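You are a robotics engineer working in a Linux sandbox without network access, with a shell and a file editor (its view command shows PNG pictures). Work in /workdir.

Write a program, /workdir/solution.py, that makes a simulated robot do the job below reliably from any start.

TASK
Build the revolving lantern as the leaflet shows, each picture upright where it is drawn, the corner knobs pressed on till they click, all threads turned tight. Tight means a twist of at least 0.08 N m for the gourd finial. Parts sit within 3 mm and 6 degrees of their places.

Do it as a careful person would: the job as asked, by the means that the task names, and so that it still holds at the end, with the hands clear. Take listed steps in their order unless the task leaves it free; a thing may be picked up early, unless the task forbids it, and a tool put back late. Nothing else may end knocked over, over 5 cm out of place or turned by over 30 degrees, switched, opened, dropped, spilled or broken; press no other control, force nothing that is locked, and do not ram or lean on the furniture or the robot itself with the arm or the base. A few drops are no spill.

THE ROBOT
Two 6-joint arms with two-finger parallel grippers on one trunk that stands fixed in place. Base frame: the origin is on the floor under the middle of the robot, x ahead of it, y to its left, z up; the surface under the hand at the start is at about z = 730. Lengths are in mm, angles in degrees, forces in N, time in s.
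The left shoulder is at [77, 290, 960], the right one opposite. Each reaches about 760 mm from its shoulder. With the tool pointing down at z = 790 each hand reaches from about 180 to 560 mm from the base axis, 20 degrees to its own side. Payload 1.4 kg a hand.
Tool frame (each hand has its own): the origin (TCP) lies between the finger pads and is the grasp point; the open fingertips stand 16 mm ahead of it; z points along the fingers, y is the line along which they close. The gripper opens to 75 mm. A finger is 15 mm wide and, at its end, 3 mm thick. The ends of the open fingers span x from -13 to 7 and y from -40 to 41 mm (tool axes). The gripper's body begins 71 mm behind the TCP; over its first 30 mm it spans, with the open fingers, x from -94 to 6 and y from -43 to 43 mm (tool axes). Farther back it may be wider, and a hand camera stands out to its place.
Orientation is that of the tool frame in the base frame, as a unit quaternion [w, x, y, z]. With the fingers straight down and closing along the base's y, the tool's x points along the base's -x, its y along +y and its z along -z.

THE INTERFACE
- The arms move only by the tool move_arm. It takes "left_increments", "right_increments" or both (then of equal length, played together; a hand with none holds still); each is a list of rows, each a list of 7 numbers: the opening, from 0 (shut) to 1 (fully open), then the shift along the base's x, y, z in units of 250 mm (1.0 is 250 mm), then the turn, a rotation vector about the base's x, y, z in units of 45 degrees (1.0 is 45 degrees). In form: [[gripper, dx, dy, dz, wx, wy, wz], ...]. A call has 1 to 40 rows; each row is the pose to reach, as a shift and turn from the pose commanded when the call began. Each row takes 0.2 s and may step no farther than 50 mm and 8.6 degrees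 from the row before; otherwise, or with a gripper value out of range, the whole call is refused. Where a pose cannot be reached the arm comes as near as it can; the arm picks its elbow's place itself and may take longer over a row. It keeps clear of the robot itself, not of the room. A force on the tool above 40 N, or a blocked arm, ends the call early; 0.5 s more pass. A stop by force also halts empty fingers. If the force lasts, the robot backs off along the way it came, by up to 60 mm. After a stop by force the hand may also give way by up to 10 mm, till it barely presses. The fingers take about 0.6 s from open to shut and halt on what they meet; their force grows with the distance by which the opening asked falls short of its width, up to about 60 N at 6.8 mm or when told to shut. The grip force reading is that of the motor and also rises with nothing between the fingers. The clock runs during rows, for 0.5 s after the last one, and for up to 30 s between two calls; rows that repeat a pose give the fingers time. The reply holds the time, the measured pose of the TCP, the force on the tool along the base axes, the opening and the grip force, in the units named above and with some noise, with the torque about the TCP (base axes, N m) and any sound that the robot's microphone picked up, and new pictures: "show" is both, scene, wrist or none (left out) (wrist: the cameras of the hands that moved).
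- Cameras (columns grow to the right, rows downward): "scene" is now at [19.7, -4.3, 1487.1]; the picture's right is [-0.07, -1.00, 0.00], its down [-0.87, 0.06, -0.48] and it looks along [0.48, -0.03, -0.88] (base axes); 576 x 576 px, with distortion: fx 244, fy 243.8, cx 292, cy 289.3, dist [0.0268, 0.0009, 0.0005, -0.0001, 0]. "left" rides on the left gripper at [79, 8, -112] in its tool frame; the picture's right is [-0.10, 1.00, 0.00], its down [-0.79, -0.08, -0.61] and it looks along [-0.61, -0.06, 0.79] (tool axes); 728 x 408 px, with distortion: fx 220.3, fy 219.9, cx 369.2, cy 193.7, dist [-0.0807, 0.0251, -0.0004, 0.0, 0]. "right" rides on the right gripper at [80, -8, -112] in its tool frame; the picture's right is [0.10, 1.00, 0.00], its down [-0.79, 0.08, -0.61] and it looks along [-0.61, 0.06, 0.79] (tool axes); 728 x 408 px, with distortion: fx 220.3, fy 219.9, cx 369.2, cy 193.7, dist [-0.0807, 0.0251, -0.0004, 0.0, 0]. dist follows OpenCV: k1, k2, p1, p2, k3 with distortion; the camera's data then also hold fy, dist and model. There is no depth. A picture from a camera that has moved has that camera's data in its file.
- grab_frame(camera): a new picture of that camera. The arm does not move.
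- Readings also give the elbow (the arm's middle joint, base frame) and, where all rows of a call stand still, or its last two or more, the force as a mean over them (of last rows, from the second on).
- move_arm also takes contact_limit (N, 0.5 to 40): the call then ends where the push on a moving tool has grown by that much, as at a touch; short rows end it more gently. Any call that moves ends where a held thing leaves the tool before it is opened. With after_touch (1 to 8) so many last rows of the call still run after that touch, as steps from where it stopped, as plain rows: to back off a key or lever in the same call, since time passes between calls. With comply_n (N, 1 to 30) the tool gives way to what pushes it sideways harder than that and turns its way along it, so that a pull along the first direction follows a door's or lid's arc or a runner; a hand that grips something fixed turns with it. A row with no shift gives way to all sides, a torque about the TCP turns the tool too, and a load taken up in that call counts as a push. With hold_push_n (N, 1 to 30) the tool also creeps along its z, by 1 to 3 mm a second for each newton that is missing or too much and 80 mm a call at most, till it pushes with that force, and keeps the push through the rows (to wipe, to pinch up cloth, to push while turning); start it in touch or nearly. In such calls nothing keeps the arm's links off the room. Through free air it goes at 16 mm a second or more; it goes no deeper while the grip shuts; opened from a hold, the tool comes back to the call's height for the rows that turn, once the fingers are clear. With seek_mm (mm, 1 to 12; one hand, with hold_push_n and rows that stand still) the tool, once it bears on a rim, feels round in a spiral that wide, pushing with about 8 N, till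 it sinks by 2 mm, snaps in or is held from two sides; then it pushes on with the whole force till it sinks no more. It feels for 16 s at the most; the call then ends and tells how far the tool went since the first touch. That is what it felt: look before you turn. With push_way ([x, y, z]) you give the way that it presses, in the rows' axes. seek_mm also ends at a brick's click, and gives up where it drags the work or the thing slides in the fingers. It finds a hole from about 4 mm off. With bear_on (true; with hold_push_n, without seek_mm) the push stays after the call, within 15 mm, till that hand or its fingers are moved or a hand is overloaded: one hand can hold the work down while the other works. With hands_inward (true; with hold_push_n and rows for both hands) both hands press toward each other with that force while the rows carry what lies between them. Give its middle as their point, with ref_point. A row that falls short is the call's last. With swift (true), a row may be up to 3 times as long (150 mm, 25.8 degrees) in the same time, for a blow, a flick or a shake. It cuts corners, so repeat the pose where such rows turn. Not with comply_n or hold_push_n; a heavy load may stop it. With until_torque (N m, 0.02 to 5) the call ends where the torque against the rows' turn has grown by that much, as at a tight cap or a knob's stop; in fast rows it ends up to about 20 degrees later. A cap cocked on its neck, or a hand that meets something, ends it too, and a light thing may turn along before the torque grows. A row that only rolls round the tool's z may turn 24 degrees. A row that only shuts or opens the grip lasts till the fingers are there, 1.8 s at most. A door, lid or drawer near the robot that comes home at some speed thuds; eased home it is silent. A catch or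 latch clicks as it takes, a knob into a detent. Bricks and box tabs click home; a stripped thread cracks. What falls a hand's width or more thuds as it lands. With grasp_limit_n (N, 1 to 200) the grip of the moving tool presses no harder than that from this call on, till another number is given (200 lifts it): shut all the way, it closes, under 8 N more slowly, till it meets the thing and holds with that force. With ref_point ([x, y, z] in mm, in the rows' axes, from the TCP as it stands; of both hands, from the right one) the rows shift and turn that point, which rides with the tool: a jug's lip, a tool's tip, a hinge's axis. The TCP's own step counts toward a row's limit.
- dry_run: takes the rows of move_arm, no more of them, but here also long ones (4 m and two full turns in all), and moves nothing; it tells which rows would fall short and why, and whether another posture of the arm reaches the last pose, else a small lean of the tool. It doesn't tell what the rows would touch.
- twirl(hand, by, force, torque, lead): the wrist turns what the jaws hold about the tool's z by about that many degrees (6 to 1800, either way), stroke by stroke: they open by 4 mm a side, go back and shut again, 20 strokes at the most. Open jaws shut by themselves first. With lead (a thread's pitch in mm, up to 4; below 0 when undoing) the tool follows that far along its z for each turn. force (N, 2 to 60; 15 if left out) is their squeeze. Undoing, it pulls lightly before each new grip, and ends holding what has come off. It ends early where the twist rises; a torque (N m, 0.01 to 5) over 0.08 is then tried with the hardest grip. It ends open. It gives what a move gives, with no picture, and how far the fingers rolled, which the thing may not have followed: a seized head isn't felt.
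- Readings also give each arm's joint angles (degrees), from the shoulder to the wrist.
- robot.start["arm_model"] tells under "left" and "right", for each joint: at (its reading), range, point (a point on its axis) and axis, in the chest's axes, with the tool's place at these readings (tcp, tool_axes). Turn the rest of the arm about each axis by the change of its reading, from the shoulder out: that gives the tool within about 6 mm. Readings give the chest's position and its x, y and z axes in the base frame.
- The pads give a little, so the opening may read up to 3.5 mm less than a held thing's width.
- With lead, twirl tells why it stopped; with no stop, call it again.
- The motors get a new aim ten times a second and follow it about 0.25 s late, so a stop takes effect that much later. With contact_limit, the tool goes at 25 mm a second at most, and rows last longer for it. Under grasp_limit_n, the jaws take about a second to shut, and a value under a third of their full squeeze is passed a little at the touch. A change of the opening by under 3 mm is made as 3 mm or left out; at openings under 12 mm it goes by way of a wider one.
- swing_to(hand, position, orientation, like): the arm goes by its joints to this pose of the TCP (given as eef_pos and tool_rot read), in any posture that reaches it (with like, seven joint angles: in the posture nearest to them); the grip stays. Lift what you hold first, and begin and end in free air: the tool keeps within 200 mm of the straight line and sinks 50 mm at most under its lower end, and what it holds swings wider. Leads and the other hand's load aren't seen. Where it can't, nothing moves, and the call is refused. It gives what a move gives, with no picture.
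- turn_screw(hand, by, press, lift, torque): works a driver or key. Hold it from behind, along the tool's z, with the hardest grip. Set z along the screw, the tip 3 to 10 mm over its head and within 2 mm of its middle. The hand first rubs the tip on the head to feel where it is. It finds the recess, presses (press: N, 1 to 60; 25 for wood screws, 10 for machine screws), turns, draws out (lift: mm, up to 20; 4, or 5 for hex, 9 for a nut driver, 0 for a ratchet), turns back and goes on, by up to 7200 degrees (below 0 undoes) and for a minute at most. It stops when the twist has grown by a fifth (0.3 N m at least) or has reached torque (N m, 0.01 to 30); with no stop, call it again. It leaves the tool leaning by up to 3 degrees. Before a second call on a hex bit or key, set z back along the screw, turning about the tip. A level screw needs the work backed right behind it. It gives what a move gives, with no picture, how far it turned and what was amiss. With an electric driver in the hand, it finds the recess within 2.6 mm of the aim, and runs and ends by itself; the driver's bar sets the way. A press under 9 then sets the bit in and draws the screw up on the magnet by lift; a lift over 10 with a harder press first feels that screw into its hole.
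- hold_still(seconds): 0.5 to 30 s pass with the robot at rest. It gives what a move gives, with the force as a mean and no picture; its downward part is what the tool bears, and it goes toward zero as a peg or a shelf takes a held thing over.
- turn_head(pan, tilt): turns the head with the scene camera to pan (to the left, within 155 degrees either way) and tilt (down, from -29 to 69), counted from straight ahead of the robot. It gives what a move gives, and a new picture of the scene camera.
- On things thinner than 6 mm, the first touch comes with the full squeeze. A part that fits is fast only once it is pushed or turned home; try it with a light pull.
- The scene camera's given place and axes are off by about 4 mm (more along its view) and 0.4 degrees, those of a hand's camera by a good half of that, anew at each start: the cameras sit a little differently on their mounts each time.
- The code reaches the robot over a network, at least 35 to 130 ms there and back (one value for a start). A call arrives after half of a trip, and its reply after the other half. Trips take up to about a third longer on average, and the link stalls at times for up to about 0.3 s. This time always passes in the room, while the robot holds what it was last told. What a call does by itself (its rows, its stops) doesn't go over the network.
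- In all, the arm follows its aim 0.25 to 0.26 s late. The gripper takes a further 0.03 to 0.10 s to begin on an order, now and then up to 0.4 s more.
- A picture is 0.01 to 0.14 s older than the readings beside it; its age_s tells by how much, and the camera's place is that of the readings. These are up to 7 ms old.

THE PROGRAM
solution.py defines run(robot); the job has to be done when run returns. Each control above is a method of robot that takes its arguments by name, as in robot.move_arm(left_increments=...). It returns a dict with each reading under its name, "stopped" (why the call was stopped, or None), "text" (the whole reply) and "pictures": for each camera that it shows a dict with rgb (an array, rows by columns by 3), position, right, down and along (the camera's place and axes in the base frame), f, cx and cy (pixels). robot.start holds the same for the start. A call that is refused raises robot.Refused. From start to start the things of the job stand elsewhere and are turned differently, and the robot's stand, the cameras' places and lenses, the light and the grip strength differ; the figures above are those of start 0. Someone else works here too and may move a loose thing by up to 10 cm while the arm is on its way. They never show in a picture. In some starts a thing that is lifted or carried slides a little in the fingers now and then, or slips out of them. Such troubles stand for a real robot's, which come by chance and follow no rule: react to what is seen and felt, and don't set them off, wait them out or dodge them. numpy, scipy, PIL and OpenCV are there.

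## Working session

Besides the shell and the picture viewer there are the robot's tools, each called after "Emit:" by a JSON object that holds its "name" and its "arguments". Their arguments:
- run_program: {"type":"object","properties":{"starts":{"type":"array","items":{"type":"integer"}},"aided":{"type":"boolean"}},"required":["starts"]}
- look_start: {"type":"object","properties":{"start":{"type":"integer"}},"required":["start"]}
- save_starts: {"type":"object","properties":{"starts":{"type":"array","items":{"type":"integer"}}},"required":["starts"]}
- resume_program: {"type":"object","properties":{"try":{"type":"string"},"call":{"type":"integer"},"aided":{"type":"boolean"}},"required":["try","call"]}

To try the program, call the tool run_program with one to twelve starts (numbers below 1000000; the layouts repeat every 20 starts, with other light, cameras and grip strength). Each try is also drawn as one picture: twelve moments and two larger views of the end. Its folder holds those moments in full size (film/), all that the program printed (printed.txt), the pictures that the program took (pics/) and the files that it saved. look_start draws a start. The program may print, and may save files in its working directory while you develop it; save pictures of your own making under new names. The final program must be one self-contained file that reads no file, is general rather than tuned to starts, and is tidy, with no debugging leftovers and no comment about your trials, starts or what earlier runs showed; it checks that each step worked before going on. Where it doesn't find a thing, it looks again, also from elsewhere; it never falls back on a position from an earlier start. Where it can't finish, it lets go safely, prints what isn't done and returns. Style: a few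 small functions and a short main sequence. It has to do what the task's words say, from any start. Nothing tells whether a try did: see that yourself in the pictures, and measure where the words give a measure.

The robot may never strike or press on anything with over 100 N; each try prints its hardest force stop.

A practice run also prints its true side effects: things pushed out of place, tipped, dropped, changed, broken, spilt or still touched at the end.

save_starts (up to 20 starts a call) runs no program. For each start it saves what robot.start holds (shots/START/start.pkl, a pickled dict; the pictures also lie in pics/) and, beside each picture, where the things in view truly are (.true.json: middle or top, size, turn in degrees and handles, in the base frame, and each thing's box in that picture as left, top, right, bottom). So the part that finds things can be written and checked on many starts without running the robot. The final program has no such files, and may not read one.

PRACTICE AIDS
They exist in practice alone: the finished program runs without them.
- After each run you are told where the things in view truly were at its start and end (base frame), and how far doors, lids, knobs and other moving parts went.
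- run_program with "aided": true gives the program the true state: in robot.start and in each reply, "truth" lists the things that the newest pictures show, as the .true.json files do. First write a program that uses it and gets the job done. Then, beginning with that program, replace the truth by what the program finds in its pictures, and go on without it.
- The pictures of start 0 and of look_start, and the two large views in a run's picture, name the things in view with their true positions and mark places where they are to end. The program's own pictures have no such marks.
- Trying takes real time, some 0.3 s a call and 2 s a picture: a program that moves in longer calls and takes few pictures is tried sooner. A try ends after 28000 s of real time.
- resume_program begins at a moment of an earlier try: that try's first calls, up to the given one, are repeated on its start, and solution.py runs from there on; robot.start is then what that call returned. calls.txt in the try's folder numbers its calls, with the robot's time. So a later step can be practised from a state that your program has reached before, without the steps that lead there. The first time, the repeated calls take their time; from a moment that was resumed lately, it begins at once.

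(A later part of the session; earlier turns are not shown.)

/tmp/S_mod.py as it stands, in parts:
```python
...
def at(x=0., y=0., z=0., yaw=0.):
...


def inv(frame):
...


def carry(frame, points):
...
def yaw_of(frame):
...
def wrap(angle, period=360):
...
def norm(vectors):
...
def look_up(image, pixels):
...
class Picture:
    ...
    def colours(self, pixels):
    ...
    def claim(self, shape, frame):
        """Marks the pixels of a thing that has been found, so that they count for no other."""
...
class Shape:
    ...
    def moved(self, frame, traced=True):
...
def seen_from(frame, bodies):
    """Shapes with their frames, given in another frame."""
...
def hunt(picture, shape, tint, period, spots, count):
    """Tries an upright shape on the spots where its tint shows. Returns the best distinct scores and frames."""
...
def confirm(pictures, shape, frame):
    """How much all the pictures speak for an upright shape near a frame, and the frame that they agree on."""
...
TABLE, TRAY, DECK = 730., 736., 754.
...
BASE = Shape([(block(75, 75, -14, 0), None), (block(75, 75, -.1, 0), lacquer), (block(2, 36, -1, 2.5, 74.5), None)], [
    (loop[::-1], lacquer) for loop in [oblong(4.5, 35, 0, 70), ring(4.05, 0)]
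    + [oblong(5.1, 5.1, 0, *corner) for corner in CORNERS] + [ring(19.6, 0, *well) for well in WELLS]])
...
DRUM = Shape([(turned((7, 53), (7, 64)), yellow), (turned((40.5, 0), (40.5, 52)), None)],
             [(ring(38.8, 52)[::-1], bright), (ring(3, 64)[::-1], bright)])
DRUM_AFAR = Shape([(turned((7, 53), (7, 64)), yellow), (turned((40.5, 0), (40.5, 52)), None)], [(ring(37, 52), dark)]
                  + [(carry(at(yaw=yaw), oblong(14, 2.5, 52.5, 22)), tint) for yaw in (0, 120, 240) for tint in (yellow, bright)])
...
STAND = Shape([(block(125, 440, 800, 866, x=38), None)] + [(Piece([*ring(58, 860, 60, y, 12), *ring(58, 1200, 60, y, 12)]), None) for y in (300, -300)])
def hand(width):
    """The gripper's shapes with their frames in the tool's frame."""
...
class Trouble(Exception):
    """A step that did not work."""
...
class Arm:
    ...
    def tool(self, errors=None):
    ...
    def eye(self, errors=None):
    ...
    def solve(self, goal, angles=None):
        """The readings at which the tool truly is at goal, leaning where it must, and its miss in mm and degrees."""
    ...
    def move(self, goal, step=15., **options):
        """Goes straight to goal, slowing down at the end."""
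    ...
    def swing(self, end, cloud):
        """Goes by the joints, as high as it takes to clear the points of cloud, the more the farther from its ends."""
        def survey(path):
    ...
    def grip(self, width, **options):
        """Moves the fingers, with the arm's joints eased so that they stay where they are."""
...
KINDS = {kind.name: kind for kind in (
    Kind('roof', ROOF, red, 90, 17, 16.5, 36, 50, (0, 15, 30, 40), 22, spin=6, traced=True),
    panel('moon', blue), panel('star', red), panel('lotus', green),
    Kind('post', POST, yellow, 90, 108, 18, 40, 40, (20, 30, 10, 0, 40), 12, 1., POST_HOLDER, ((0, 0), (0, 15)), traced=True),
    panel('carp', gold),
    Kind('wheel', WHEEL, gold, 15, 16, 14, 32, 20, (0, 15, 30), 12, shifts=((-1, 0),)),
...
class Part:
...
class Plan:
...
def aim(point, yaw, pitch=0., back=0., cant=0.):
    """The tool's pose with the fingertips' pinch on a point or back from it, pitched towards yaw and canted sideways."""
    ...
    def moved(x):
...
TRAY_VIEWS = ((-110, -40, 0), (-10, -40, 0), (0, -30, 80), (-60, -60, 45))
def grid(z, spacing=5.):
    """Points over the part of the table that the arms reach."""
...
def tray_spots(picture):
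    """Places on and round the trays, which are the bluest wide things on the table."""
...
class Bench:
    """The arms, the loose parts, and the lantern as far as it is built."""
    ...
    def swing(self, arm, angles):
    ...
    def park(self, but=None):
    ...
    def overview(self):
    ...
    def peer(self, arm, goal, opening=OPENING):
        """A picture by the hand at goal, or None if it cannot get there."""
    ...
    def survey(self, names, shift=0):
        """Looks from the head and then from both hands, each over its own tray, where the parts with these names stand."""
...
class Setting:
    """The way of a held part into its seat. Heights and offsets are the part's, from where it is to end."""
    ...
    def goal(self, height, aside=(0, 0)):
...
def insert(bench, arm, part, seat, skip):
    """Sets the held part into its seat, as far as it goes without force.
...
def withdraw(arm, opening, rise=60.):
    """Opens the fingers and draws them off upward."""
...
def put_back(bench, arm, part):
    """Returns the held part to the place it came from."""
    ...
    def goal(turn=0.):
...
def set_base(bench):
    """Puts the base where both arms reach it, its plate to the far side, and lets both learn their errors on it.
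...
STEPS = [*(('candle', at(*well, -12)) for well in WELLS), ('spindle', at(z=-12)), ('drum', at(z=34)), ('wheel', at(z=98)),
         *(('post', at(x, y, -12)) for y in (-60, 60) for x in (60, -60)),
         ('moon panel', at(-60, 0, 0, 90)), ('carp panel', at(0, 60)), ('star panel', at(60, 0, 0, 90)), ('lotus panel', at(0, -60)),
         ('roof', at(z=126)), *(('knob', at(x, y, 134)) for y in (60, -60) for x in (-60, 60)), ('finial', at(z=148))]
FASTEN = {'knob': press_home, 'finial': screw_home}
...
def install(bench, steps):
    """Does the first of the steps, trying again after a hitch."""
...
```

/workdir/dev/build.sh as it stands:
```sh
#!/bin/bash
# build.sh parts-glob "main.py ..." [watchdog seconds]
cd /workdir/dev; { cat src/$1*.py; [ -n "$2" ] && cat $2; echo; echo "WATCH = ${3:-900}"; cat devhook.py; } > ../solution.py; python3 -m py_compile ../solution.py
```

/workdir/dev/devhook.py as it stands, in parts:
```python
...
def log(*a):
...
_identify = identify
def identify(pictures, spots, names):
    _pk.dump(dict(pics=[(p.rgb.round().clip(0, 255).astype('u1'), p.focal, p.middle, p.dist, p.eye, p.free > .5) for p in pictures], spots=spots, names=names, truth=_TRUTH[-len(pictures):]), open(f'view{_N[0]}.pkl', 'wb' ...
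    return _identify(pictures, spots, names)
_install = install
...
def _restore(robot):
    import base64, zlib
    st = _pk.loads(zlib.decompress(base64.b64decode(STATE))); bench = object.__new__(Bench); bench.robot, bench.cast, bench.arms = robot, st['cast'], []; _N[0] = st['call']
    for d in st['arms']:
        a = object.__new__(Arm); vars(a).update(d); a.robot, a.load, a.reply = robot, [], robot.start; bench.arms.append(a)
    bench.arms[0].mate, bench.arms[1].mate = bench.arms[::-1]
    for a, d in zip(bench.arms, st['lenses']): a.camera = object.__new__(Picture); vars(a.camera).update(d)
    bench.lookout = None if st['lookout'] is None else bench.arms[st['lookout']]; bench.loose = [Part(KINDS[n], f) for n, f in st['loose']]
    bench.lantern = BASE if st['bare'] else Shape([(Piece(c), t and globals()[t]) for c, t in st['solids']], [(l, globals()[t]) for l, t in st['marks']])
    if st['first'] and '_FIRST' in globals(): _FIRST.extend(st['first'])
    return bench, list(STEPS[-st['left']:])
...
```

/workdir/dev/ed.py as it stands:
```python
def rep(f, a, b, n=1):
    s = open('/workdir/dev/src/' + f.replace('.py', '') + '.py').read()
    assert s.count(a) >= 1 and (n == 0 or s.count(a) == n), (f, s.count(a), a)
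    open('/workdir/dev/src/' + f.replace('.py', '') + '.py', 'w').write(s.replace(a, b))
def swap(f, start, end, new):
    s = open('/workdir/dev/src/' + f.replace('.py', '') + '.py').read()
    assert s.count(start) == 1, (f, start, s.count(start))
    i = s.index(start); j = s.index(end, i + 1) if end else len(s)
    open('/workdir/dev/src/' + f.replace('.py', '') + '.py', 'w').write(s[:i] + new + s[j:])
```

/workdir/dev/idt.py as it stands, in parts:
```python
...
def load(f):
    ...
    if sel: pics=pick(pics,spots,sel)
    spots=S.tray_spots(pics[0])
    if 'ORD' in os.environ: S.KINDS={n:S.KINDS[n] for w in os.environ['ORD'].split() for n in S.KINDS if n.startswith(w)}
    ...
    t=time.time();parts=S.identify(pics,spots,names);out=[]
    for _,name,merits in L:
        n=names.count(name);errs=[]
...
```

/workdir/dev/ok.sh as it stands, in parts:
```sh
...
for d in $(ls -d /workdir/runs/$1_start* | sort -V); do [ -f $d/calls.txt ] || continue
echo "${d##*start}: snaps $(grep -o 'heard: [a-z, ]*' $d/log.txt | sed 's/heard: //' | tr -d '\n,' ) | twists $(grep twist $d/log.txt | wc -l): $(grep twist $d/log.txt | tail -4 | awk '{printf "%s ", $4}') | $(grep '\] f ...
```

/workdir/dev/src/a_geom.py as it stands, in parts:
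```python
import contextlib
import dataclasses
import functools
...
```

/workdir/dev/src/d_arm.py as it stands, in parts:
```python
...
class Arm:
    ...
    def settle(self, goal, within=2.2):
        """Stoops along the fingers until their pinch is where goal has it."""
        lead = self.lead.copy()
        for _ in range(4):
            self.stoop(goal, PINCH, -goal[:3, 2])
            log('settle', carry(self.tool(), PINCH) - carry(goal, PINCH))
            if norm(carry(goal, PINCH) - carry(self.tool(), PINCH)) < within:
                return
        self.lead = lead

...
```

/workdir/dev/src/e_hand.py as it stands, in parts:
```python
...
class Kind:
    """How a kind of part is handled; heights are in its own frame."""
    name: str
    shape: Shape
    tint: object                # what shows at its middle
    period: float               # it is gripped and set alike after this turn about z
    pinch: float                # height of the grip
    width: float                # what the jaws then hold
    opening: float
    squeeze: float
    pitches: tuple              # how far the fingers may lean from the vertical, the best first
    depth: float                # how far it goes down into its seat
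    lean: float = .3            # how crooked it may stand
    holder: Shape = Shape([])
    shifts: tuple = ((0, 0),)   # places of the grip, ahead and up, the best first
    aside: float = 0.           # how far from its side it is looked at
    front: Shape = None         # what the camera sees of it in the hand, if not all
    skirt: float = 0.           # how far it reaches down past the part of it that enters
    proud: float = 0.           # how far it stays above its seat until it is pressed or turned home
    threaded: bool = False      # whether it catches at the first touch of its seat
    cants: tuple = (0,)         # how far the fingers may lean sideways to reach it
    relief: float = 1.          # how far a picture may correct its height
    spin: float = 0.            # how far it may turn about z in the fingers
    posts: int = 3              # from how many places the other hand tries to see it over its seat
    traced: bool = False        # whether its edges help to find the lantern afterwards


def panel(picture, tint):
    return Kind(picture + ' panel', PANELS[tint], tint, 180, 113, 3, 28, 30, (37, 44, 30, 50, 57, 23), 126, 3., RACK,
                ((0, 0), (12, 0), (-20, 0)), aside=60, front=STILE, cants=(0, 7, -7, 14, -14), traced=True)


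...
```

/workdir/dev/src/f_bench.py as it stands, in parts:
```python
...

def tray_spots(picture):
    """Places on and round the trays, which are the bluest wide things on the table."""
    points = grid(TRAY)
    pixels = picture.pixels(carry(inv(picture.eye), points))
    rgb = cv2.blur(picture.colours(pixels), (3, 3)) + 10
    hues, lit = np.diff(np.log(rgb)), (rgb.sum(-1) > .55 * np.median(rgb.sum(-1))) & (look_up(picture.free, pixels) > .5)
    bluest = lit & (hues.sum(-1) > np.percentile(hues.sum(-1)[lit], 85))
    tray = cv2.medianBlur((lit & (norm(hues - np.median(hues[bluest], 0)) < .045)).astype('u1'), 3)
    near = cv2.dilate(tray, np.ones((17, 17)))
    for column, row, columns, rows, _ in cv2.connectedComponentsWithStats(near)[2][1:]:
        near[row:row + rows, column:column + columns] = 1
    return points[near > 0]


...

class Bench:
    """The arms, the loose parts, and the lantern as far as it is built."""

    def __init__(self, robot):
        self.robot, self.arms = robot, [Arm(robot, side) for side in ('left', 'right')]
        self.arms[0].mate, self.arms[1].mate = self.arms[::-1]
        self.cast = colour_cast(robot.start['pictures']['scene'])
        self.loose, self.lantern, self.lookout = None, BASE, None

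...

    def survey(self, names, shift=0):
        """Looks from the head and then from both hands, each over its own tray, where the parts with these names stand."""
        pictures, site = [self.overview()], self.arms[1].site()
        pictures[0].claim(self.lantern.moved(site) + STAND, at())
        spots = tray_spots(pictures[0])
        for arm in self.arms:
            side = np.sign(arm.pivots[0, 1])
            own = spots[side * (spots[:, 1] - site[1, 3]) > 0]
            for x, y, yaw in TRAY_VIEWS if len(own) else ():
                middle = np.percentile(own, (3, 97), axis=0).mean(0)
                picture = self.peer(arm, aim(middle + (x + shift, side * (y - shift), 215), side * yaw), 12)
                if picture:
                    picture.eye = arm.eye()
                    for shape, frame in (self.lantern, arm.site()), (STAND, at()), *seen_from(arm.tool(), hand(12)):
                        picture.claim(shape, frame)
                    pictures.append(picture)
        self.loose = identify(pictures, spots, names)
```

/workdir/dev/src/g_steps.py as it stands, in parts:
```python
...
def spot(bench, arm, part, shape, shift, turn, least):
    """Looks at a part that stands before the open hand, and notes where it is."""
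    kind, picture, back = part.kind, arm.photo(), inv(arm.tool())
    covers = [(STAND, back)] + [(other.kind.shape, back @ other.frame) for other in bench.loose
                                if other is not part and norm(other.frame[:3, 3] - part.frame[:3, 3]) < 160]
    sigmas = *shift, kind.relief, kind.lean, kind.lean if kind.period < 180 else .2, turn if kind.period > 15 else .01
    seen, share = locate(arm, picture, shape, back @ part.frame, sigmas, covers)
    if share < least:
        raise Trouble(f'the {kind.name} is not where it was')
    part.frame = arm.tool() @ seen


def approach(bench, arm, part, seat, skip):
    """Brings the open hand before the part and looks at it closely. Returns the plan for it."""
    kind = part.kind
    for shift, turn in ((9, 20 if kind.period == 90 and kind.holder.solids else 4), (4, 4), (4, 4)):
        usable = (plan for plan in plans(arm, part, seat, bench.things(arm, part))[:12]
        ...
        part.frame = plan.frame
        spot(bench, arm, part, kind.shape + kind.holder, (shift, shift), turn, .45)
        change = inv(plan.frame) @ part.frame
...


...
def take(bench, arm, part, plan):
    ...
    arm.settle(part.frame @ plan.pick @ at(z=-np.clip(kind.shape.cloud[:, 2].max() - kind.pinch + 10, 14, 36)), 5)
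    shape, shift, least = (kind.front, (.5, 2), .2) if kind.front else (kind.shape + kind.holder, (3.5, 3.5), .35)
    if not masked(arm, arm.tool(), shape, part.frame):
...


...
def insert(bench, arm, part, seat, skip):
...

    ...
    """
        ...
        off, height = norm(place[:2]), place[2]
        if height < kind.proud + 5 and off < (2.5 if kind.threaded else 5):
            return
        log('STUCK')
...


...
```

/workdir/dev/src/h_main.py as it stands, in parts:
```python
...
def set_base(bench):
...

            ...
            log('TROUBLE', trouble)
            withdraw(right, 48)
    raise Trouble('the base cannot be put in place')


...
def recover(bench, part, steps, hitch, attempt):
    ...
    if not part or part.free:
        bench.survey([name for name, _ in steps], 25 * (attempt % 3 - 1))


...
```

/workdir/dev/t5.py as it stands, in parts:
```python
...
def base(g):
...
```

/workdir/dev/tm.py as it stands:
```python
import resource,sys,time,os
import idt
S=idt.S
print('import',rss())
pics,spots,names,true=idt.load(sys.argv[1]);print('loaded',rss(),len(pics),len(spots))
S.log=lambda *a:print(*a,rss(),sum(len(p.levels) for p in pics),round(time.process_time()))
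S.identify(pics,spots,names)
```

```bash
cd /workdir/dev; cp -r src src_old8; cat > /tmp/e3.py <<'EOF'
import sys; sys.path.insert(0, '/workdir/dev')
from ed import *
rep('a_geom', "import contextlib\n", '''"""Builds the revolving lantern.

Every part is a model of convex solids that is fitted to the edges in the pictures. The arms learn their own errors on the
lantern's base. For each part in turn one hand takes it and sets it into its seat, while the other hand's camera looks on.
"""
import contextlib
''')
rep('g_steps', "        if height < kind.proud + 5 and off < (2.5 if kind.threaded else 5):\n", "        if height < kind.proud + 5 and off < (2.5 if kind.threaded else 5) or arm.caught and turn > 2:\n")
rep('g_steps', """    if share < least:
        raise""", """    if share < least:
        bench.misses.append(part.frame)
        raise""")
rep('g_steps', "(shift, shift), turn, .45)", "(shift, shift), turn, .36 if kind.holder.solids else .45)")
rep('g_steps', "(kind.front, (.5, 2), .2)", "(kind.front, (.5, 2), .15)")
swap('f_bench', "def tray_spots(picture):", "class Bench:", '''def tray_spots(picture, margin):
    """Places on the trays, which are the bluest wide things on the table, and within a margin round them."""
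    points = grid(TRAY)
    pixels = picture.pixels(carry(inv(picture.eye), points))
    rgb = cv2.blur(picture.colours(pixels), (3, 3)) + 10
    hues, lit = np.diff(np.log(rgb)), (rgb.sum(-1) > .55 * np.median(rgb.sum(-1))) & (look_up(picture.free, pixels) > .5)
    bluest = lit & (hues.sum(-1) > np.percentile(hues.sum(-1)[lit], 85))
    tray = cv2.medianBlur((lit & (norm(hues - np.median(hues[bluest], 0)) < .045)).astype('u1'), 3)
    near = cv2.dilate(tray, np.ones((17, 17)))
    for column, row, columns, rows, _ in cv2.connectedComponentsWithStats(near)[2][1:]:
        near[row:row + rows, column:column + columns] = 1
    points[near == 0, 2] = TABLE
    return points[5 * cv2.distanceTransform(1 - near, cv2.DIST_L2, 5) <= margin]


def candidates(pictures, spots, kind, count):
    """Merits and frames of the places where parts of a kind may stand. What one picture suggests has to hold up in the others."""
    guesses, period = [], 120 if kind.afar is DRUM_AFAR else kind.period
    for picture in pictures:
        for _, frame in hunt(picture, kind.afar, kind.tint, period, spots, count + 2):
            if all(norm((frame - guess)[:2, 3]) > 6 or abs(wrap(yaw_of(inv(guess) @ frame), period)) > 10 for guess in guesses):
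                guesses.append(frame)
    found = [confirm(pictures, kind.afar, guess) for guess in guesses]
    for picture in pictures:
        picture.levels.clear()
    return [(merit, frame) for merit, frame in found if merit > .2]


def identify(pictures, spots, names, misses):
    """The parts with these names, the large ones first. Places where a close look missed a part count for less."""
    def rank(entry):
        return .25 * sum(norm((entry[1] - miss)[:2, 3]) < 15 for miss in misses) - entry[0]

    parts = []
    for kind in (kind for kind in KINDS.values() if kind.name in names):
        count, frames = names.count(kind.name), []
        for _, frame in (found := sorted(candidates(pictures, spots, kind, count), key=rank)):
            if len(frames) < count and all(norm((frame - other)[:2, 3]) > 25 for other in frames):
                frames.append(frame)
        log('identify', kind.name, np.array([m for i, (m, f) in enumerate(found) if all(norm((f - g)[:2, 3]) > 25 for _, g in found[:i])][:count + 2]), *(f[:3, 3].round() for f in frames))
        for picture, frame in itertools.product(pictures, frames):
            picture.claim(kind.afar, frame)
        parts += [Part(kind, frame) for frame in frames]
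    return parts


''')
rep('e_hand', """    traced: bool = False        # whether its edges help to find the lantern afterwards
""", """    traced: bool = False        # whether its edges help to find the lantern afterwards

    @functools.cached_property
    def afar(self):
        \"\"\"How it looks from afar on its tray.\"\"\"
        return DRUM_AFAR if self.shape is DRUM else self.shape + self.holder
""")
rep('f_bench', "self.loose, self.lantern, self.lookout = None, BASE, None", "self.loose, self.misses, self.lantern, self.lookout = None, [], BASE, None")
swap('f_bench', "    def survey(self, names, shift=0):", None, '''    def survey(self, names, attempt=0):
        """Looks from the head and from both hands, each over its own tray, where the parts with these names stand.

        Later attempts look from other places, and over more of the table.
        """
        pictures, site, shift = [self.overview()], self.arms[1].site(), (0, 0, 25, -25)[attempt % 4]
        pictures[0].claim(self.lantern.moved(site) + STAND, at())
        spots = tray_spots(pictures[0], 0)
        for arm in self.arms:
            side = np.sign(arm.pivots[0, 1])
            own = spots[side * (spots[:, 1] - site[1, 3]) > 0]
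            for x, y, yaw in TRAY_VIEWS if len(own) else ():
                middle = np.percentile(own, (3, 97), axis=0).mean(0)
                picture = self.peer(arm, aim(middle + (x + shift, side * (y - shift), 215), side * yaw), 12)
                if picture:
                    picture.eye = arm.eye()
                    for shape, frame in (self.lantern, arm.site()), (STAND, at()), *seen_from(arm.tool(), hand(12)):
                        picture.claim(shape, frame)
                    pictures.append(picture)
        self.loose = identify(pictures, tray_spots(pictures[0], 110) if attempt > 1 else spots, names, self.misses)
''')
rep('h_main', "bench.survey([name for name, _ in steps], 25 * (attempt % 3 - 1))", "bench.survey([name for name, _ in steps], attempt)")
rep('h_main', """    for _ in range(4):
        try:
            place = handy_site""", """    for pan in (0, 10, -10, 0):
        try:
            place = handy_site""")
rep('h_main', """            withdraw(right, 48)
    raise""", """            withdraw(right, 48)
            bench.robot.turn_head(pan=pan, tilt=60)
    raise""")
s = open('/workdir/dev/devhook.py').read()
s = s.replace("def identify(pictures, spots, names):", "def identify(pictures, spots, names, misses):").replace("return _identify(pictures, spots, names)", "return _identify(pictures, spots, names, misses)").replace("bench.robot, bench.cast, bench.arms = robot, st['cast'], []", "bench.robot, bench.cast, bench.arms, bench.misses = robot, st['cast'], [], []")
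open('/workdir/dev/devhook.py', 'w').write(s)
EOF
python3 /tmp/e3.py; sed -i 's/S.tray_spots(pics\[0\])/S.tray_spots(pics[0],int(os.environ.get("MARGIN",0)))/; s/S.identify(pics,spots,names)/S.identify(pics,spots,names,[])/; s/for _,name,merits in L/for _,name,merits,*_ in L/' idt.py; sed -i 's/S.identify(pics,spots,names)/S.identify(pics,spots,names,[])/' tm.py; grep -n "head pan" ../shots/*/pics/*scene.json 2>/dev/null | head -2; python3 - <<'EOF'
import pickle,glob
print([tuple(pickle.load(open(f,'rb'))['head pan, tilt']) for f in glob.glob('/workdir/shots/*/start.pkl')][:40])
EOF
ls ../runs/042_start8[0-3]/view*; export OMP_NUM_THREADS=1 OPENBLAS_NUM_THREADS=1; (python3 idt.py ../runs/042_start80/view*.pkl ../runs/042_start83/view*.pkl & MARGIN=110 python3 idt.py ../runs/042_start80/view*.pkl ../runs/042_start83/view*.pkl | sed 's/^/W /'; wait); cat resume.sh
```

```text
[(-3.1, 53.7), (-7.1, 67.7), (4.4, 60.0), (-13.7, 65.0), (-4.2, 54.5), (4.7, 59.7), (-12.7, 64.6), (-14.2, 60.8), (-5.7, 63.5), (-10.1, 59.4), (-9.4, 60.7), (-11.4, 61.0), (-5.1, 55.1), (4.8, 60.9), (-12.2, 64.2), (-7.7, 67.9), (-5.4, 60.6), (-10.4, 59.2), (2.1, 52.0), (4.1, 51.5), (-9.5, 58.8), (-15.0, 60.7), (-12.4, 64.6), (-3.7, 63.5), (-7.5, 54.6), (-15.2, 68.0), (-3.7, 61.2), (-10.8, 61.4), (-15.2, 61.3), (0.8, 61.2), (-4.1, 61.8), (-15.6, 61.7), (-12.2, 52.7), (-5.8, 64.1), (-11.4, 64.5), (-3.9, 63.7), (0.6, 60.3), (-17.0, 62.9), (-6.5, 62.2), (-6.6, 63.5)]
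../runs/042_start80/view79.pkl
../runs/042_start81/view91.pkl
../runs/042_start82/view92.pkl
../runs/042_start83/view144.pkl
../runs/042_start83/view79.pkl
042_80/79 9 31s roof 1.27/0.29 2,1|moon 0.63/-1.00 4,1|star 0.97/0.32 3,2|lotu 0.81/0.26 2,1|post 0.84/0.22 2,3|carp 0.60/-1.00 4,0|whee 1.82/-1.00 1|drum 0.53/-1.00 2|spin 1.99/0.77 5|cand 1.70/0.96 2|fini 1.18/0.38 3|knob 0.74/-1.00 2
042_83/144 9 33s roof 1.20/0.32 3,0|moon 0.40/-1.00 2,2|star 1.12/0.26 3,0|lotu 0.85/0.28 2,2|post 0.92/0.29 5,4|carp 0.66/0.24 5,1|whee 1.79/-1.00 3|drum 0.46/-1.00 4|spin 1.63/0.74 2|cand 1.69/0.93 4|fini 1.11/0.47 5|knob 0.88/-1.00 5
042_83/79 9 33s roof 1.26/0.32 3,0|moon 0.43/-1.00 2,2|star 1.13/0.27 3,0|lotu 0.86/0.21 2,2|post 0.85/0.35 3,3|carp 0.64/0.24 4,0|whee 1.74/-1.00 3|drum 0.44/-1.00 3|spin 1.93/0.70 2|cand 1.67/0.94 6|fini 1.26/0.46 6|knob 0.84/-1.00 4
W 042_80/79 9 53s roof 1.27/0.29 2,1|moon 0.63/-1.00 4,1|star 0.97/0.25 3,2|lotu 0.81/0.26 2,1|post 0.84/0.22 2,3|carp 0.60/-1.00 4,0|whee 1.82/-1.00 1|drum 0.53/-1.00 2|spin 1.99/0.77 5|cand 1.70/0.96 2|fini 1.18/0.38 3|knob 0.74/-1.00 2
W 042_83/144 9 55s roof 1.20/0.32 3,0|moon 0.40/-1.00 2,2|star 1.12/0.39 3,0|lotu 0.85/0.28 2,2|post 0.92/0.29 5,4|carp 0.66/0.24 5,1|whee 1.79/-1.00 3|drum 0.46/-1.00 4|spin 1.63/0.74 2|cand 1.69/0.93 4|fini 1.11/0.47 5|knob 0.88/-1.00 5
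W 042_83/79 9 53s roof 1.26/0.32 3,0|moon 0.43/-1.00 2,2|star 1.13/0.40 3,0|lotu 0.86/0.21 2,2|post 0.85/0.35 3,3|carp 0.64/0.22 4,0|whee 1.74/-1.00 3|drum 0.44/-1.00 3|spin 1.93/0.70 2|cand 1.67/0.94 6|fini 1.26/0.46 6|knob 0.84/-1.00 4
#!/bin/bash
# resume.sh RUN_startS CALL COUNT "extra.py ..." : builds a solution that does COUNT steps from a saved state
cd /workdir/dev; python3 - "$@" <<'P' > /tmp/xresume.py
import sys,base64,zlib
print(f"\nSTATE = {base64.b64encode(zlib.compress(open(f'/workdir/runs/{sys.argv[1]}/state{sys.argv[2]}.pkl','rb').read()))!r}")
print(f"""def run(robot):
    bench, steps = _restore(robot)
    for _ in range(min({sys.argv[3]}, len(steps))):
        install(bench, steps); steps.pop(0)
    bench.park()
""")
P
./build.sh '[a-h]' "/tmp/xresume.py $4" 2400
```

```bash
cd /workdir/dev; cat > /tmp/e4.py <<'EOF'
import sys; sys.path.insert(0, '/workdir/dev')
from ed import *
rep('h_main', "for pan in (0, 10, -10, 0):", "for pan in (-5, 5, -15, -5):")
swap('f_bench', "        for _, frame in (found := sorted", "        for picture, frame in itertools.product(pictures, frames):", """        for _, frame in sorted(candidates(pictures, spots, kind, count), key=rank):
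            if len(frames) < count and all(norm((frame - other)[:2, 3]) > 25 for other in frames):
                frames.append(frame)
        log('   chosen', *(f[:3, 3].round() for f in frames))
""")
rep('f_bench', """    for picture in pictures:
        picture.levels.clear()
""", """    log('identify', kind.name, np.array(sorted((m for m, f in found if m > .2 and all(norm((f - g)[:2, 3]) > 25 or n <= m for n, g in found)), reverse=True)[:count + 2]))
    for picture in pictures:
        picture.levels.clear()
""")
EOF
python3 /tmp/e4.py; sed -i 's/for _,name,merits,\*_ in L:/for _,name,merits in (l for l in L if l[0]=="identify"):/' idt.py
cat > xdrop.py <<'EOF'

_DONE = set(); _MODE = [0]
def insert(bench, arm, part, seat, skip):
    kind = part.kind
    if kind.name in _DONE:
        log('RECOVERED', kind.name, part.frame[:3, 3]); put_back(bench, arm, part); return
    _DONE.add(kind.name); s = Setting(bench, part, seat); robot = arm.robot
    if _MODE[0] == 0:
        class Slip:
            Refused = robot.Refused
            def __getattr__(self, n): return getattr(robot, n)
            def move_arm(self, **k):
                key = arm.side + '_increments'; rows = k[key][:8]
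                for row in rows[3:]: row[0] = min(1., (kind.width + 25) / 75)
                r = robot.move_arm(**{key: rows}); r['stopped'] = 'test drop'; return r
        arm.robot = Slip()
        try: bench.swing(arm, arm.solve(s.goal(kind.depth + kind.skirt + 30))[0])
        finally: arm.robot = robot; arm.opening = kind.width + 25
    else:
        side = np.sign(arm.pivots[0, 1]); n = len(_DONE)
        place = arm.site()[:2, 3] + ((-40, 60, -125, -70)[n % 4], side * (135, 135, 60, 135)[n % 4])
        frame = part.frame.copy(); frame[:3, 3] = *place, TABLE + 8
        bench.swing(arm, arm.solve(at(z=30) @ frame @ inv(part.held))[0]); arm.move(frame @ inv(part.held), 6); arm.grip(kind.opening)
        log('PLACED', kind.name, place); raise Trouble('test drop')
FASTEN.clear()
def release(*a): pass
_fb = Bench.find_base; _FB = []
def _find_base(self):
    _FB.append(1)
    if len(_FB) < 3: raise Trouble('test head')
    return _fb(self)
Bench.find_base = _find_base
def run(robot):
    bench = Bench(robot); set_base(bench); bench.survey([n for n, _ in STEPS])
    x = min(p.frame[0, 3] for p in bench.loose if p.kind.name == 'candle'); _MODE[0] = int(x > 335); log('MODE', _MODE)
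    for name in (('candle', 'finial', 'knob', 'drum', 'wheel'), ('candle', 'finial', 'drum'))[_MODE[0]]:
        steps = sorted(STEPS, key=lambda s: s[0] != name); keep = bench.lantern
        try: install(bench, steps)
        except Trouble as t: log('FAILED', t)
        bench.lantern = keep; bench.survey([n for n, _ in STEPS]) if name == 'never' else None
    bench.park()
EOF
sed -i 's/^def release(\*a): pass/def release(bench, arm, part, seat): bench.loose.append(part)/' xdrop.py
./build.sh '[a-h]' xdrop.py 1300
```

```text
(no output)
```

Emit:
{"name": "run_program", "arguments": {"starts": [80,82,83,93], "aided": true}}

```text
start 80: the program ran to its end; ended at 1323 s after 580 calls; force stops 0; side effects: none; picture: runs/043_start80/film.png
truly, at the start (base frame, mm): lantern base middle [406.0, -85.0, 742.0], turned 6.0 degrees; bamboo post middle [246.0, 216.0, 816.0], turned -91.0 degrees; bamboo post middle [316.0, 215.0, 816.0], turned -91.0 degrees; bamboo post middle [386.0, 214.0, 816.0], turned -91.0 degrees; bamboo post middle [456.0, 213.0, 816.0], turned -91.0 degrees; red star panel middle [321.0, 325.0, 798.0], turned -91.0 degrees; yellow carp panel middle [460.0, 323.0, 798.0], turned -91.0 degrees; blue moon panel middle [251.0, 326.0, 798.0], turned -91.0 degrees; green lotus panel middle [390.0, 324.0, 798.0], turned -91.0 degrees; tin candle middle [260.0, -290.0, 749.0], turned -90.0 degrees; tin candle middle [260.0, -365.0, 749.0], turned -90.0 degrees; lantern spindle middle [260.0, -430.0, 797.0], turned -90.0 degrees; paper shadow drum middle [470.0, -300.0, 768.0], turned -90.0 degrees; foil vane wheel middle [357.0, -300.0, 744.0], turned -90.0 degrees; lantern roof middle [433.0, -445.0, 751.0], turned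 -90.0 degrees; corner knob middle [245.0, 158.0, 747.0], turned -91.0 degrees
truly, at the end (base frame, mm): lantern base middle [355.0, -58.0, 742.0], turned 83.0 degrees; bamboo post middle [246.0, 217.0, 816.0], turned -91.0 degrees; bamboo post middle [316.0, 216.0, 816.0], turned -97.0 degrees; bamboo post middle [386.0, 215.0, 816.0], turned -93.0 degrees; bamboo post middle [456.0, 214.0, 816.0], turned -91.0 degrees; red star panel middle [321.0, 326.0, 798.0], turned -91.0 degrees; yellow carp panel middle [458.0, 324.0, 798.0], turned -91.0 degrees; blue moon panel middle [251.0, 327.0, 798.0], turned -91.0 degrees; green lotus panel middle [391.0, 325.0, 798.0], turned -91.0 degrees; tin candle middle [269.0, -289.0, 749.0], turned -90.0 degrees; tin candle middle [308.0, -372.0, 749.0], turned -95.0 degrees; lantern spindle middle [260.0, -430.0, 797.0], turned -90.0 degrees; paper shadow drum middle [463.0, -263.0, 774.0], turned -99.0 degrees; foil vane wheel middle [368.0, -300.0, 744.0], turned -90.0 degrees; lantern roof middle [433.0, -445.0, 751.0], turned -90.0 degrees; corner knob middle [319.0, 190.0, 745.0], turned -109.0 degrees

start 82: the program ran to its end; ended at 862 s after 395 calls; force stops 0; side effects: none; picture: runs/043_start82/film.png
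truly, at the start (base frame, mm): lantern base middle [377.0, -134.0, 742.0], turned -99.0 degrees; bamboo post middle [295.0, 158.0, 816.0], turned -89.0 degrees; bamboo post middle [365.0, 159.0, 816.0], turned -89.0 degrees; bamboo post middle [435.0, 160.0, 816.0], turned -89.0 degrees; bamboo post middle [505.0, 161.0, 816.0], turned -89.0 degrees; red star panel middle [362.0, 269.0, 798.0], turned -89.0 degrees; yellow carp panel middle [502.0, 271.0, 798.0], turned -89.0 degrees; blue moon panel middle [292.0, 268.0, 798.0], turned -89.0 degrees; green lotus panel middle [432.0, 270.0, 798.0], turned -89.0 degrees; tin candle middle [310.0, -340.0, 749.0], turned -90.0 degrees; tin candle middle [310.0, -415.0, 749.0], turned -90.0 degrees; lantern spindle middle [310.0, -480.0, 797.0], turned -90.0 degrees; paper shadow drum middle [520.0, -350.0, 768.0], turned -90.0 degrees; foil vane wheel middle [407.0, -350.0, 744.0], turned -90.0 degrees; lantern roof middle [483.0, -495.0, 751.0], turned -90.0 degrees; corner knob middle [296.0, 100.0, 747.0], turned -89.0 degrees
truly, at the end (base frame, mm): lantern base middle [346.0, -57.0, 742.0], turned 83.0 degrees; bamboo post middle [295.0, 158.0, 816.0], turned -89.0 degrees; bamboo post middle [365.0, 159.0, 816.0], turned -89.0 degrees; bamboo post middle [435.0, 160.0, 816.0], turned -89.0 degrees; bamboo post middle [505.0, 161.0, 816.0], turned -89.0 degrees; red star panel middle [362.0, 269.0, 798.0], turned -89.0 degrees; yellow carp panel middle [502.0, 271.0, 798.0], turned -89.0 degrees; blue moon panel middle [292.0, 268.0, 798.0], turned -89.0 degrees; green lotus panel middle [432.0, 270.0, 798.0], turned -89.0 degrees; tin candle middle [392.0, -355.0, 755.0], turned -107.0 degrees; tin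 candle middle [307.0, -414.0, 749.0], turned -90.0 degrees; lantern spindle middle [310.0, -480.0, 797.0], turned -90.0 degrees; paper shadow drum middle [504.0, -326.0, 773.0], turned -82.0 degrees; foil vane wheel middle [417.0, -350.0, 744.0], turned -90.0 degrees; lantern roof middle [483.0, -495.0, 751.0], turned -90.0 degrees; corner knob middle [299.0, 97.0, 747.0], turned -90.0 degrees

start 83: the program ran to its end; ended at 1113 s after 480 calls; force stops 0; side effects: lt finial on the floor; picture: runs/043_start83/film.png
truly, at the start (base frame, mm): lantern base middle [521.0, -14.0, 742.0], turned 98.0 degrees; bamboo post middle [357.0, 218.0, 816.0], turned -91.0 degrees; bamboo post middle [427.0, 216.0, 816.0], turned -91.0 degrees; bamboo post middle [497.0, 214.0, 816.0], turned -91.0 degrees; bamboo post middle [567.0, 212.0, 816.0], turned -91.0 degrees; red star panel middle [427.0, 326.0, 798.0], turned -91.0 degrees; yellow carp panel middle [567.0, 322.0, 798.0], turned -91.0 degrees; blue moon panel middle [357.0, 328.0, 798.0], turned -91.0 degrees; green lotus panel middle [497.0, 324.0, 798.0], turned -91.0 degrees; tin candle middle [360.0, -290.0, 749.0], turned -90.0 degrees; tin candle middle [360.0, -365.0, 749.0], turned -90.0 degrees; lantern spindle middle [360.0, -430.0, 797.0], turned -90.0 degrees; paper shadow drum middle [570.0, -300.0, 768.0], turned -90.0 degrees; foil vane wheel middle [457.0, -300.0, 744.0], turned -90.0 degrees; lantern roof middle [533.0, -445.0, 751.0], turned -90.0 degrees; corner knob middle [355.0, 160.0, 747.0], turned -91.0 degrees
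truly, at the end (base frame, mm): lantern base middle [339.0, -64.0, 742.0], turned 83.0 degrees; bamboo post middle [357.0, 218.0, 816.0], turned -91.0 degrees; bamboo post middle [427.0, 216.0, 816.0], turned -91.0 degrees; bamboo post middle [497.0, 214.0, 816.0], turned -91.0 degrees; bamboo post middle [567.0, 213.0, 816.0], turned -91.0 degrees; red star panel middle [427.0, 326.0, 798.0], turned -91.0 degrees; yellow carp panel middle [567.0, 322.0, 798.0], turned -91.0 degrees; blue moon panel middle [357.0, 328.0, 798.0], turned -91.0 degrees; green lotus panel middle [497.0, 324.0, 798.0], turned -91.0 degrees; tin candle middle [358.0, -291.0, 749.0], turned -90.0 degrees; tin candle middle [398.0, -198.0, 743.0], turned -90.0 degrees; lantern spindle middle [360.0, -430.0, 797.0], turned -90.0 degrees; paper shadow drum middle [265.0, -199.0, 762.0], turned -90.0 degrees; foil vane wheel middle [457.0, -300.0, 744.0], turned -90.0 degrees; lantern roof middle [533.0, -445.0, 751.0], turned -90.0 degrees; corner knob middle [355.0, 160.0, 747.0], turned -91.0 degrees

start 93: the program ran to its end; ended at 858 s after 372 calls; force stops 0; side effects: none; picture: runs/043_start93/film.png
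truly, at the start (base frame, mm): lantern base middle [519.0, 19.0, 742.0], turned -45.0 degrees; bamboo post middle [390.0, 302.0, 816.0], turned -92.0 degrees; bamboo post middle [460.0, 300.0, 816.0], turned -92.0 degrees; bamboo post middle [530.0, 298.0, 816.0], turned -92.0 degrees; bamboo post middle [600.0, 296.0, 816.0], turned -92.0 degrees; red star panel middle [462.0, 410.0, 798.0], turned -92.0 degrees; yellow carp panel middle [602.0, 406.0, 798.0], turned -92.0 degrees; blue moon panel middle [392.0, 412.0, 798.0], turned -92.0 degrees; green lotus panel middle [532.0, 408.0, 798.0], turned -92.0 degrees; tin candle middle [410.0, -190.0, 749.0], turned -90.0 degrees; tin candle middle [410.0, -265.0, 749.0], turned -90.0 degrees; lantern spindle middle [410.0, -330.0, 797.0], turned -90.0 degrees; paper shadow drum middle [620.0, -200.0, 768.0], turned -90.0 degrees; foil vane wheel middle [507.0, -200.0, 744.0], turned -90.0 degrees; lantern roof middle [583.0, -345.0, 751.0], turned -90.0 degrees; corner knob middle [389.0, 244.0, 747.0], turned -92.0 degrees
truly, at the end (base frame, mm): lantern base middle [394.0, -44.0, 742.0], turned 82.0 degrees; bamboo post middle [390.0, 302.0, 816.0], turned -92.0 degrees; bamboo post middle [460.0, 300.0, 816.0], turned -92.0 degrees; bamboo post middle [530.0, 298.0, 816.0], turned -92.0 degrees; bamboo post middle [600.0, 296.0, 816.0], turned -92.0 degrees; red star panel middle [462.0, 410.0, 798.0], turned -92.0 degrees; yellow carp panel middle [602.0, 406.0, 798.0], turned -92.0 degrees; blue moon panel middle [392.0, 412.0, 798.0], turned -92.0 degrees; green lotus panel middle [532.0, 408.0, 798.0], turned -92.0 degrees; tin candle middle [408.0, -191.0, 749.0], turned -90.0 degrees; tin candle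 middle [452.0, -180.0, 749.0], turned -90.0 degrees; lantern spindle middle [410.0, -330.0, 797.0], turned -90.0 degrees; paper shadow drum middle [314.0, -184.0, 765.0], turned -70.0 degrees; foil vane wheel middle [507.0, -200.0, 744.0], turned -90.0 degrees; lantern roof middle [583.0, -345.0, 751.0], turned -90.0 degrees; corner knob middle [389.0, 244.0, 747.0], turned -92.0 degrees
```

```bash
cd /workdir/dev; for s in 80 82 83 93; do echo "--- $s"; grep "=====\|TROUBLE\|RECOVERED\|PLACED\|FAILED\|MODE\|gripped\|Error\|heard" ../runs/043_start$s/log.txt | sed 's/  */ /g; s/\[ /[/g; s/|[0-9]*\]//; s/TROUBLE/!/; s/stops so far.*//' | cut -c1-70 | tr '\n' ';'; echo; done; python3 - <<'EOF'
import pickle
for s in (80,82,83,93):
    T=pickle.load(open(f'/workdir/runs/043_start{s}/truth.pkl','rb'));last={}
    print(s,{x['name'] for _,_,tr in T for x in tr if 'panel' not in x['name']})
    for c,t,tr in T:
        for x in tr:
            if any(k in x['name'] for k in('finial','drum','knob')) and x['tilt']>3 and last.get(x['name'])!=x['centre']: last[x['name']]=x['centre'];print('  ',c,x['name'],x['centre'],x['tilt'],x['foot_top_z'])
EOF
```

```text
--- 80
[0 ! test head;[3 ! test head;[84 MODE [0];[84 ===== candle;[92 gripped candle 36.9 17.7 [1.35 -0.44 0.93];[95 ! right arm stopped: test drop;[138 gripped candle 36.9 18.0 [1.77 -0.64 -0.19];[140 RECOVERED candle [311.21 -373.52 735.2 ];[145 ===== finial;[153 gripped finial 24.3 16.6 [1.31 0.3 -0.15];[156 ! right arm stopped: test drop;[195 gripped finial 23.9 17.7 [-0.02 0.12 0.06];[197 RECOVERED finial [271.36 -501. 734.43];[202 ===== knob;[211 gripped knob 16.7 35.4 [1.36 0.58 -0.39];[214 ! left arm stopped: test drop;[261 gripped knob 0.0 45.7 [12.14 0.97 -12.07];[261 ! the fingers missed the knob;[312 ! left arm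 stopped: stopped in row 7 (left hand): the held thing ;[351 gripped knob 14.8 35.4 [-1.19 3.08 -5.5 ];[351 ! the fingers missed the knob;[385 ! the knob is not where it was;[419 ! the knob is not where it was;[460 ! the knob is not where it was;[462 FAILED the knob cannot be fitted (the knob is not where it was);[462 ===== drum;[471 gripped drum 13.7 16.4 [0.43 -0.27 -1.42];[474 ! right arm stopped: test drop;[514 gripped drum 14.1 15.8 [-0.66 1.47 -4.41];[516 RECOVERED drum [465.09 -258.56 735.98];[521 ===== wheel;[530 gripped wheel 13.7 16.8 [1.27 0. 0.69];[533 ! right arm stopped: test drop;[572 gripped wheel 13.7 16.7 [0.15 0.24 -0.51];[574 RECOVERED wheel [370.84 -300.47 734.72];
--- 82
[0 ! test head;[3 ! test head;[97 MODE [0];[97 ===== candle;[106 gripped candle 37.0 17.2 [-0.07 0.21 0.54];[109 ! right arm stopped: test drop;[148 gripped candle 37.0 16.9 [0.43 1.17 0.42];[150 RECOVERED candle [313.23 -415.61 734.38];[155 ===== finial;[163 gripped finial 24.1 16.6 [0.57 -0.2 -0.89];[166 ! right arm stopped: test drop;[205 gripped finial 24.4 16.6 [1.26 0.68 -0.14];[207 RECOVERED finial [321.52 -552.68 735.38];[212 ===== knob;[221 gripped knob 16.8 34.5 [-0.5 0.52 0.37];[224 ! left arm stopped: test drop;[264 gripped knob 16.8 34.4 [0.17 -0.74 -0.58];[266 RECOVERED knob [301.51 94.74 736.81];[271 ===== drum;[285 gripped drum 13.4 17.4 [0.82 0.37 0.32];[288 ! right arm stopped: test drop;[327 gripped drum 14.5 16.1 [-0.83 0.39 -0.74];[329 RECOVERED drum [504.36 -323.19 737.65];[334 ===== wheel;[342 gripped wheel 13.4 15.6 [-0.5 0.3 -1.31];[345 ! right arm stopped: test drop;[387 gripped wheel 13.4 16.2 [-2.13 -0.57 -3.91];[389 RECOVERED wheel [421.32 -351.66 735.47];
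--- 83
[0 ! test head;[3 ! test head;[86 MODE [1];[86 ===== candle;[94 gripped candle 36.8 18.2 [1.01 -0.69 -0.04];[99 PLACED candle [399.96 -196.85];[99 ! test drop;[136 gripped candle 36.5 17.0 [0.96 0. 0.52];[138 RECOVERED candle [361.35 -289.77 733.95];[143 ===== finial;[151 gripped finial 24.3 16.6 [0.32 -0.13 -0.22];[156 TEXT move_arm heard: thud, thud;[156 PLACED finial [214.96 -121.85];[156 ! test drop;[190 ! the finial is not where it was;[227 ! the finial is not where it was;[264 ! the finial is not where it was;[293 ! the finial is out of reach;[331 ! the finial is not where it was;[360 ! the finial is out of reach;[362 FAILED the finial cannot be fitted (the finial is out of reach);[362 ===== drum;[370 gripped drum 13.4 16.5 [-0.18 0.67 -0.51];[375 PLACED drum [269.96 -196.85];[375 ! test drop;[404 ! no drum is to be seen;[433 ! no drum is to be seen;[472 gripped drum 13.4 16.4 [0.67 0.49 -0.34];[474 RECOVERED drum [269.46 -196.84 728.57];
--- 93
[0 ! test head;[3 ! test head;[99 MODE [1];[99 ===== candle;[107 gripped candle 36.8 21.5 [-0.21 -0.24 -0.49];[112 PLACED candle [454.09 -178.66];[112 ! test drop;[149 gripped candle 36.8 21.5 [-0.05 0.48 -0.33];[151 RECOVERED candle [411.81 -190.18 735.02];[156 ===== finial;[164 gripped finial 24.1 16.2 [1.07 0.29 -0.43];[168 ! right arm stopped: out of reach;[170 RECOVERED finial [414.79 -393.53 733.94];[175 ===== drum;[183 gripped drum 13.6 16.2 [0.79 1. -0.04];[188 PLACED drum [324.09 -178.66];[188 ! test drop;[218 ! no drum is to be seen;[247 ! no drum is to be seen;[282 ! the drum is not where it was;[311 ! no drum is to be seen;[340 ! no drum is to be seen;[369 ! no drum is to be seen;[371 FAILED the drum cannot be fitted (no drum is to be seen);
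80 {'paper shadow drum', 'foil vane wheel', 'bamboo post', 'corner knob', 'lantern roof', 'lantern base', 'tin candle', 'lantern spindle'}
   219 corner knob [297.0, 154.0, 745.0] 88 [733.0, 757.0]
   265 corner knob [306.0, 164.0, 745.0] 88 [732.0, 757.0]
   317 corner knob [318.0, 187.0, 745.0] 88 [732.0, 757.0]
   355 corner knob [319.0, 190.0, 745.0] 90 [732.0, 758.0]
   479 paper shadow drum [462.0, -256.0, 775.0] 10 [736.0, 813.0]
   525 paper shadow drum [463.0, -263.0, 774.0] 9 [735.0, 812.0]
82 {'paper shadow drum', 'foil vane wheel', 'bamboo post', 'corner knob', 'lantern roof', 'lantern base', 'tin candle', 'lantern spindle'}
   293 paper shadow drum [498.0, -320.0, 773.0] 8 [735.0, 811.0]
   338 paper shadow drum [500.0, -326.0, 773.0] 7 [735.0, 810.0]
   389 paper shadow drum [504.0, -326.0, 773.0] 7 [735.0, 810.0]
83 {'paper shadow drum', 'foil vane wheel', 'bamboo post', 'corner knob', 'lantern roof', 'lantern base', 'tin candle', 'lantern spindle'}
93 {'paper shadow drum', 'foil vane wheel', 'bamboo post', 'corner knob', 'lantern roof', 'lantern base', 'tin candle', 'lantern spindle'}
   192 paper shadow drum [314.0, -184.0, 765.0] 19 [718.0, 813.0]
```

```bash
cd /workdir/dev; ls; wc -l src/*.py; cat build.sh
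```

```text
build.sh
calib.pkl
calib1.0.pkl
calib1.6.pkl
calib2.2.pkl
cam.py
cat.py
cmp.py
devhook.py
ed.py
fake.py
fits.pkl
fits.py
ida.sh
idt.py
idv.py
jobs.py
kin.py
lg.sh
lib0.py
meas.py
mont.py
mv.py
ok.sh
plot.py
reach.py
resume.sh
sm.sh
src
src_old1
src_old2
src_old3
src_old4
src_old5
src_old6
src_old7
src_old8
st.py
state.sh
t1.py
t10.py
t11.py
t12.py
t13.py
t14.py
t15.py
t16.py
t17.py
t18.py
t19.py
t2.py
t20.py
t21.py
t22.py
t23.py
t24.py
t25.py
t26.py
t27.py
t28.py
t29.py
t3.py
t30.py
t31.py
t32.py
t33.py
t34.py
t35.py
t36.py
t37.py
t38.py
t39.py
t4.py
t40.py
t41.py
t42.py
t43.py
t44.py
t45.py
t46.py
t47.py
t48.py
t49.py
t5.py
t50.py
t51.py
t52.py
t53.py
t54.py
t55.py
t56.py
t57.py
t58.py
t59.py
t6.py
t7.py
t8.py
t9.py
tb.py
te.py
tf.py
tg.py
tl.py
tm.py
tp.py
tq.py
tr.py
tv.py
viz.py
x1.py
x10.py
x11.py
x12.py
x13.py
x2.py
x3.py
x4.py
x5.py
x6.py
x7.py
x8.py
x9.py
xdrop.py
xlib.py
xsurvey.py
xtruth.py
  117 src/a_geom.py
  347 src/b_see.py
   52 src/c_parts.py
  379 src/d_arm.py
  149 src/e_hand.py
  211 src/f_bench.py
  336 src/g_steps.py
  176 src/h_main.py
 1767 total
#!/bin/bash
# build.sh parts-glob "main.py ..." [watchdog seconds]
cd /workdir/dev; { cat src/$1*.py; [ -n "$2" ] && cat $2; echo; echo "WATCH = ${3:-900}"; cat devhook.py; } > ../solution.py; python3 -m py_compile ../solution.py
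```

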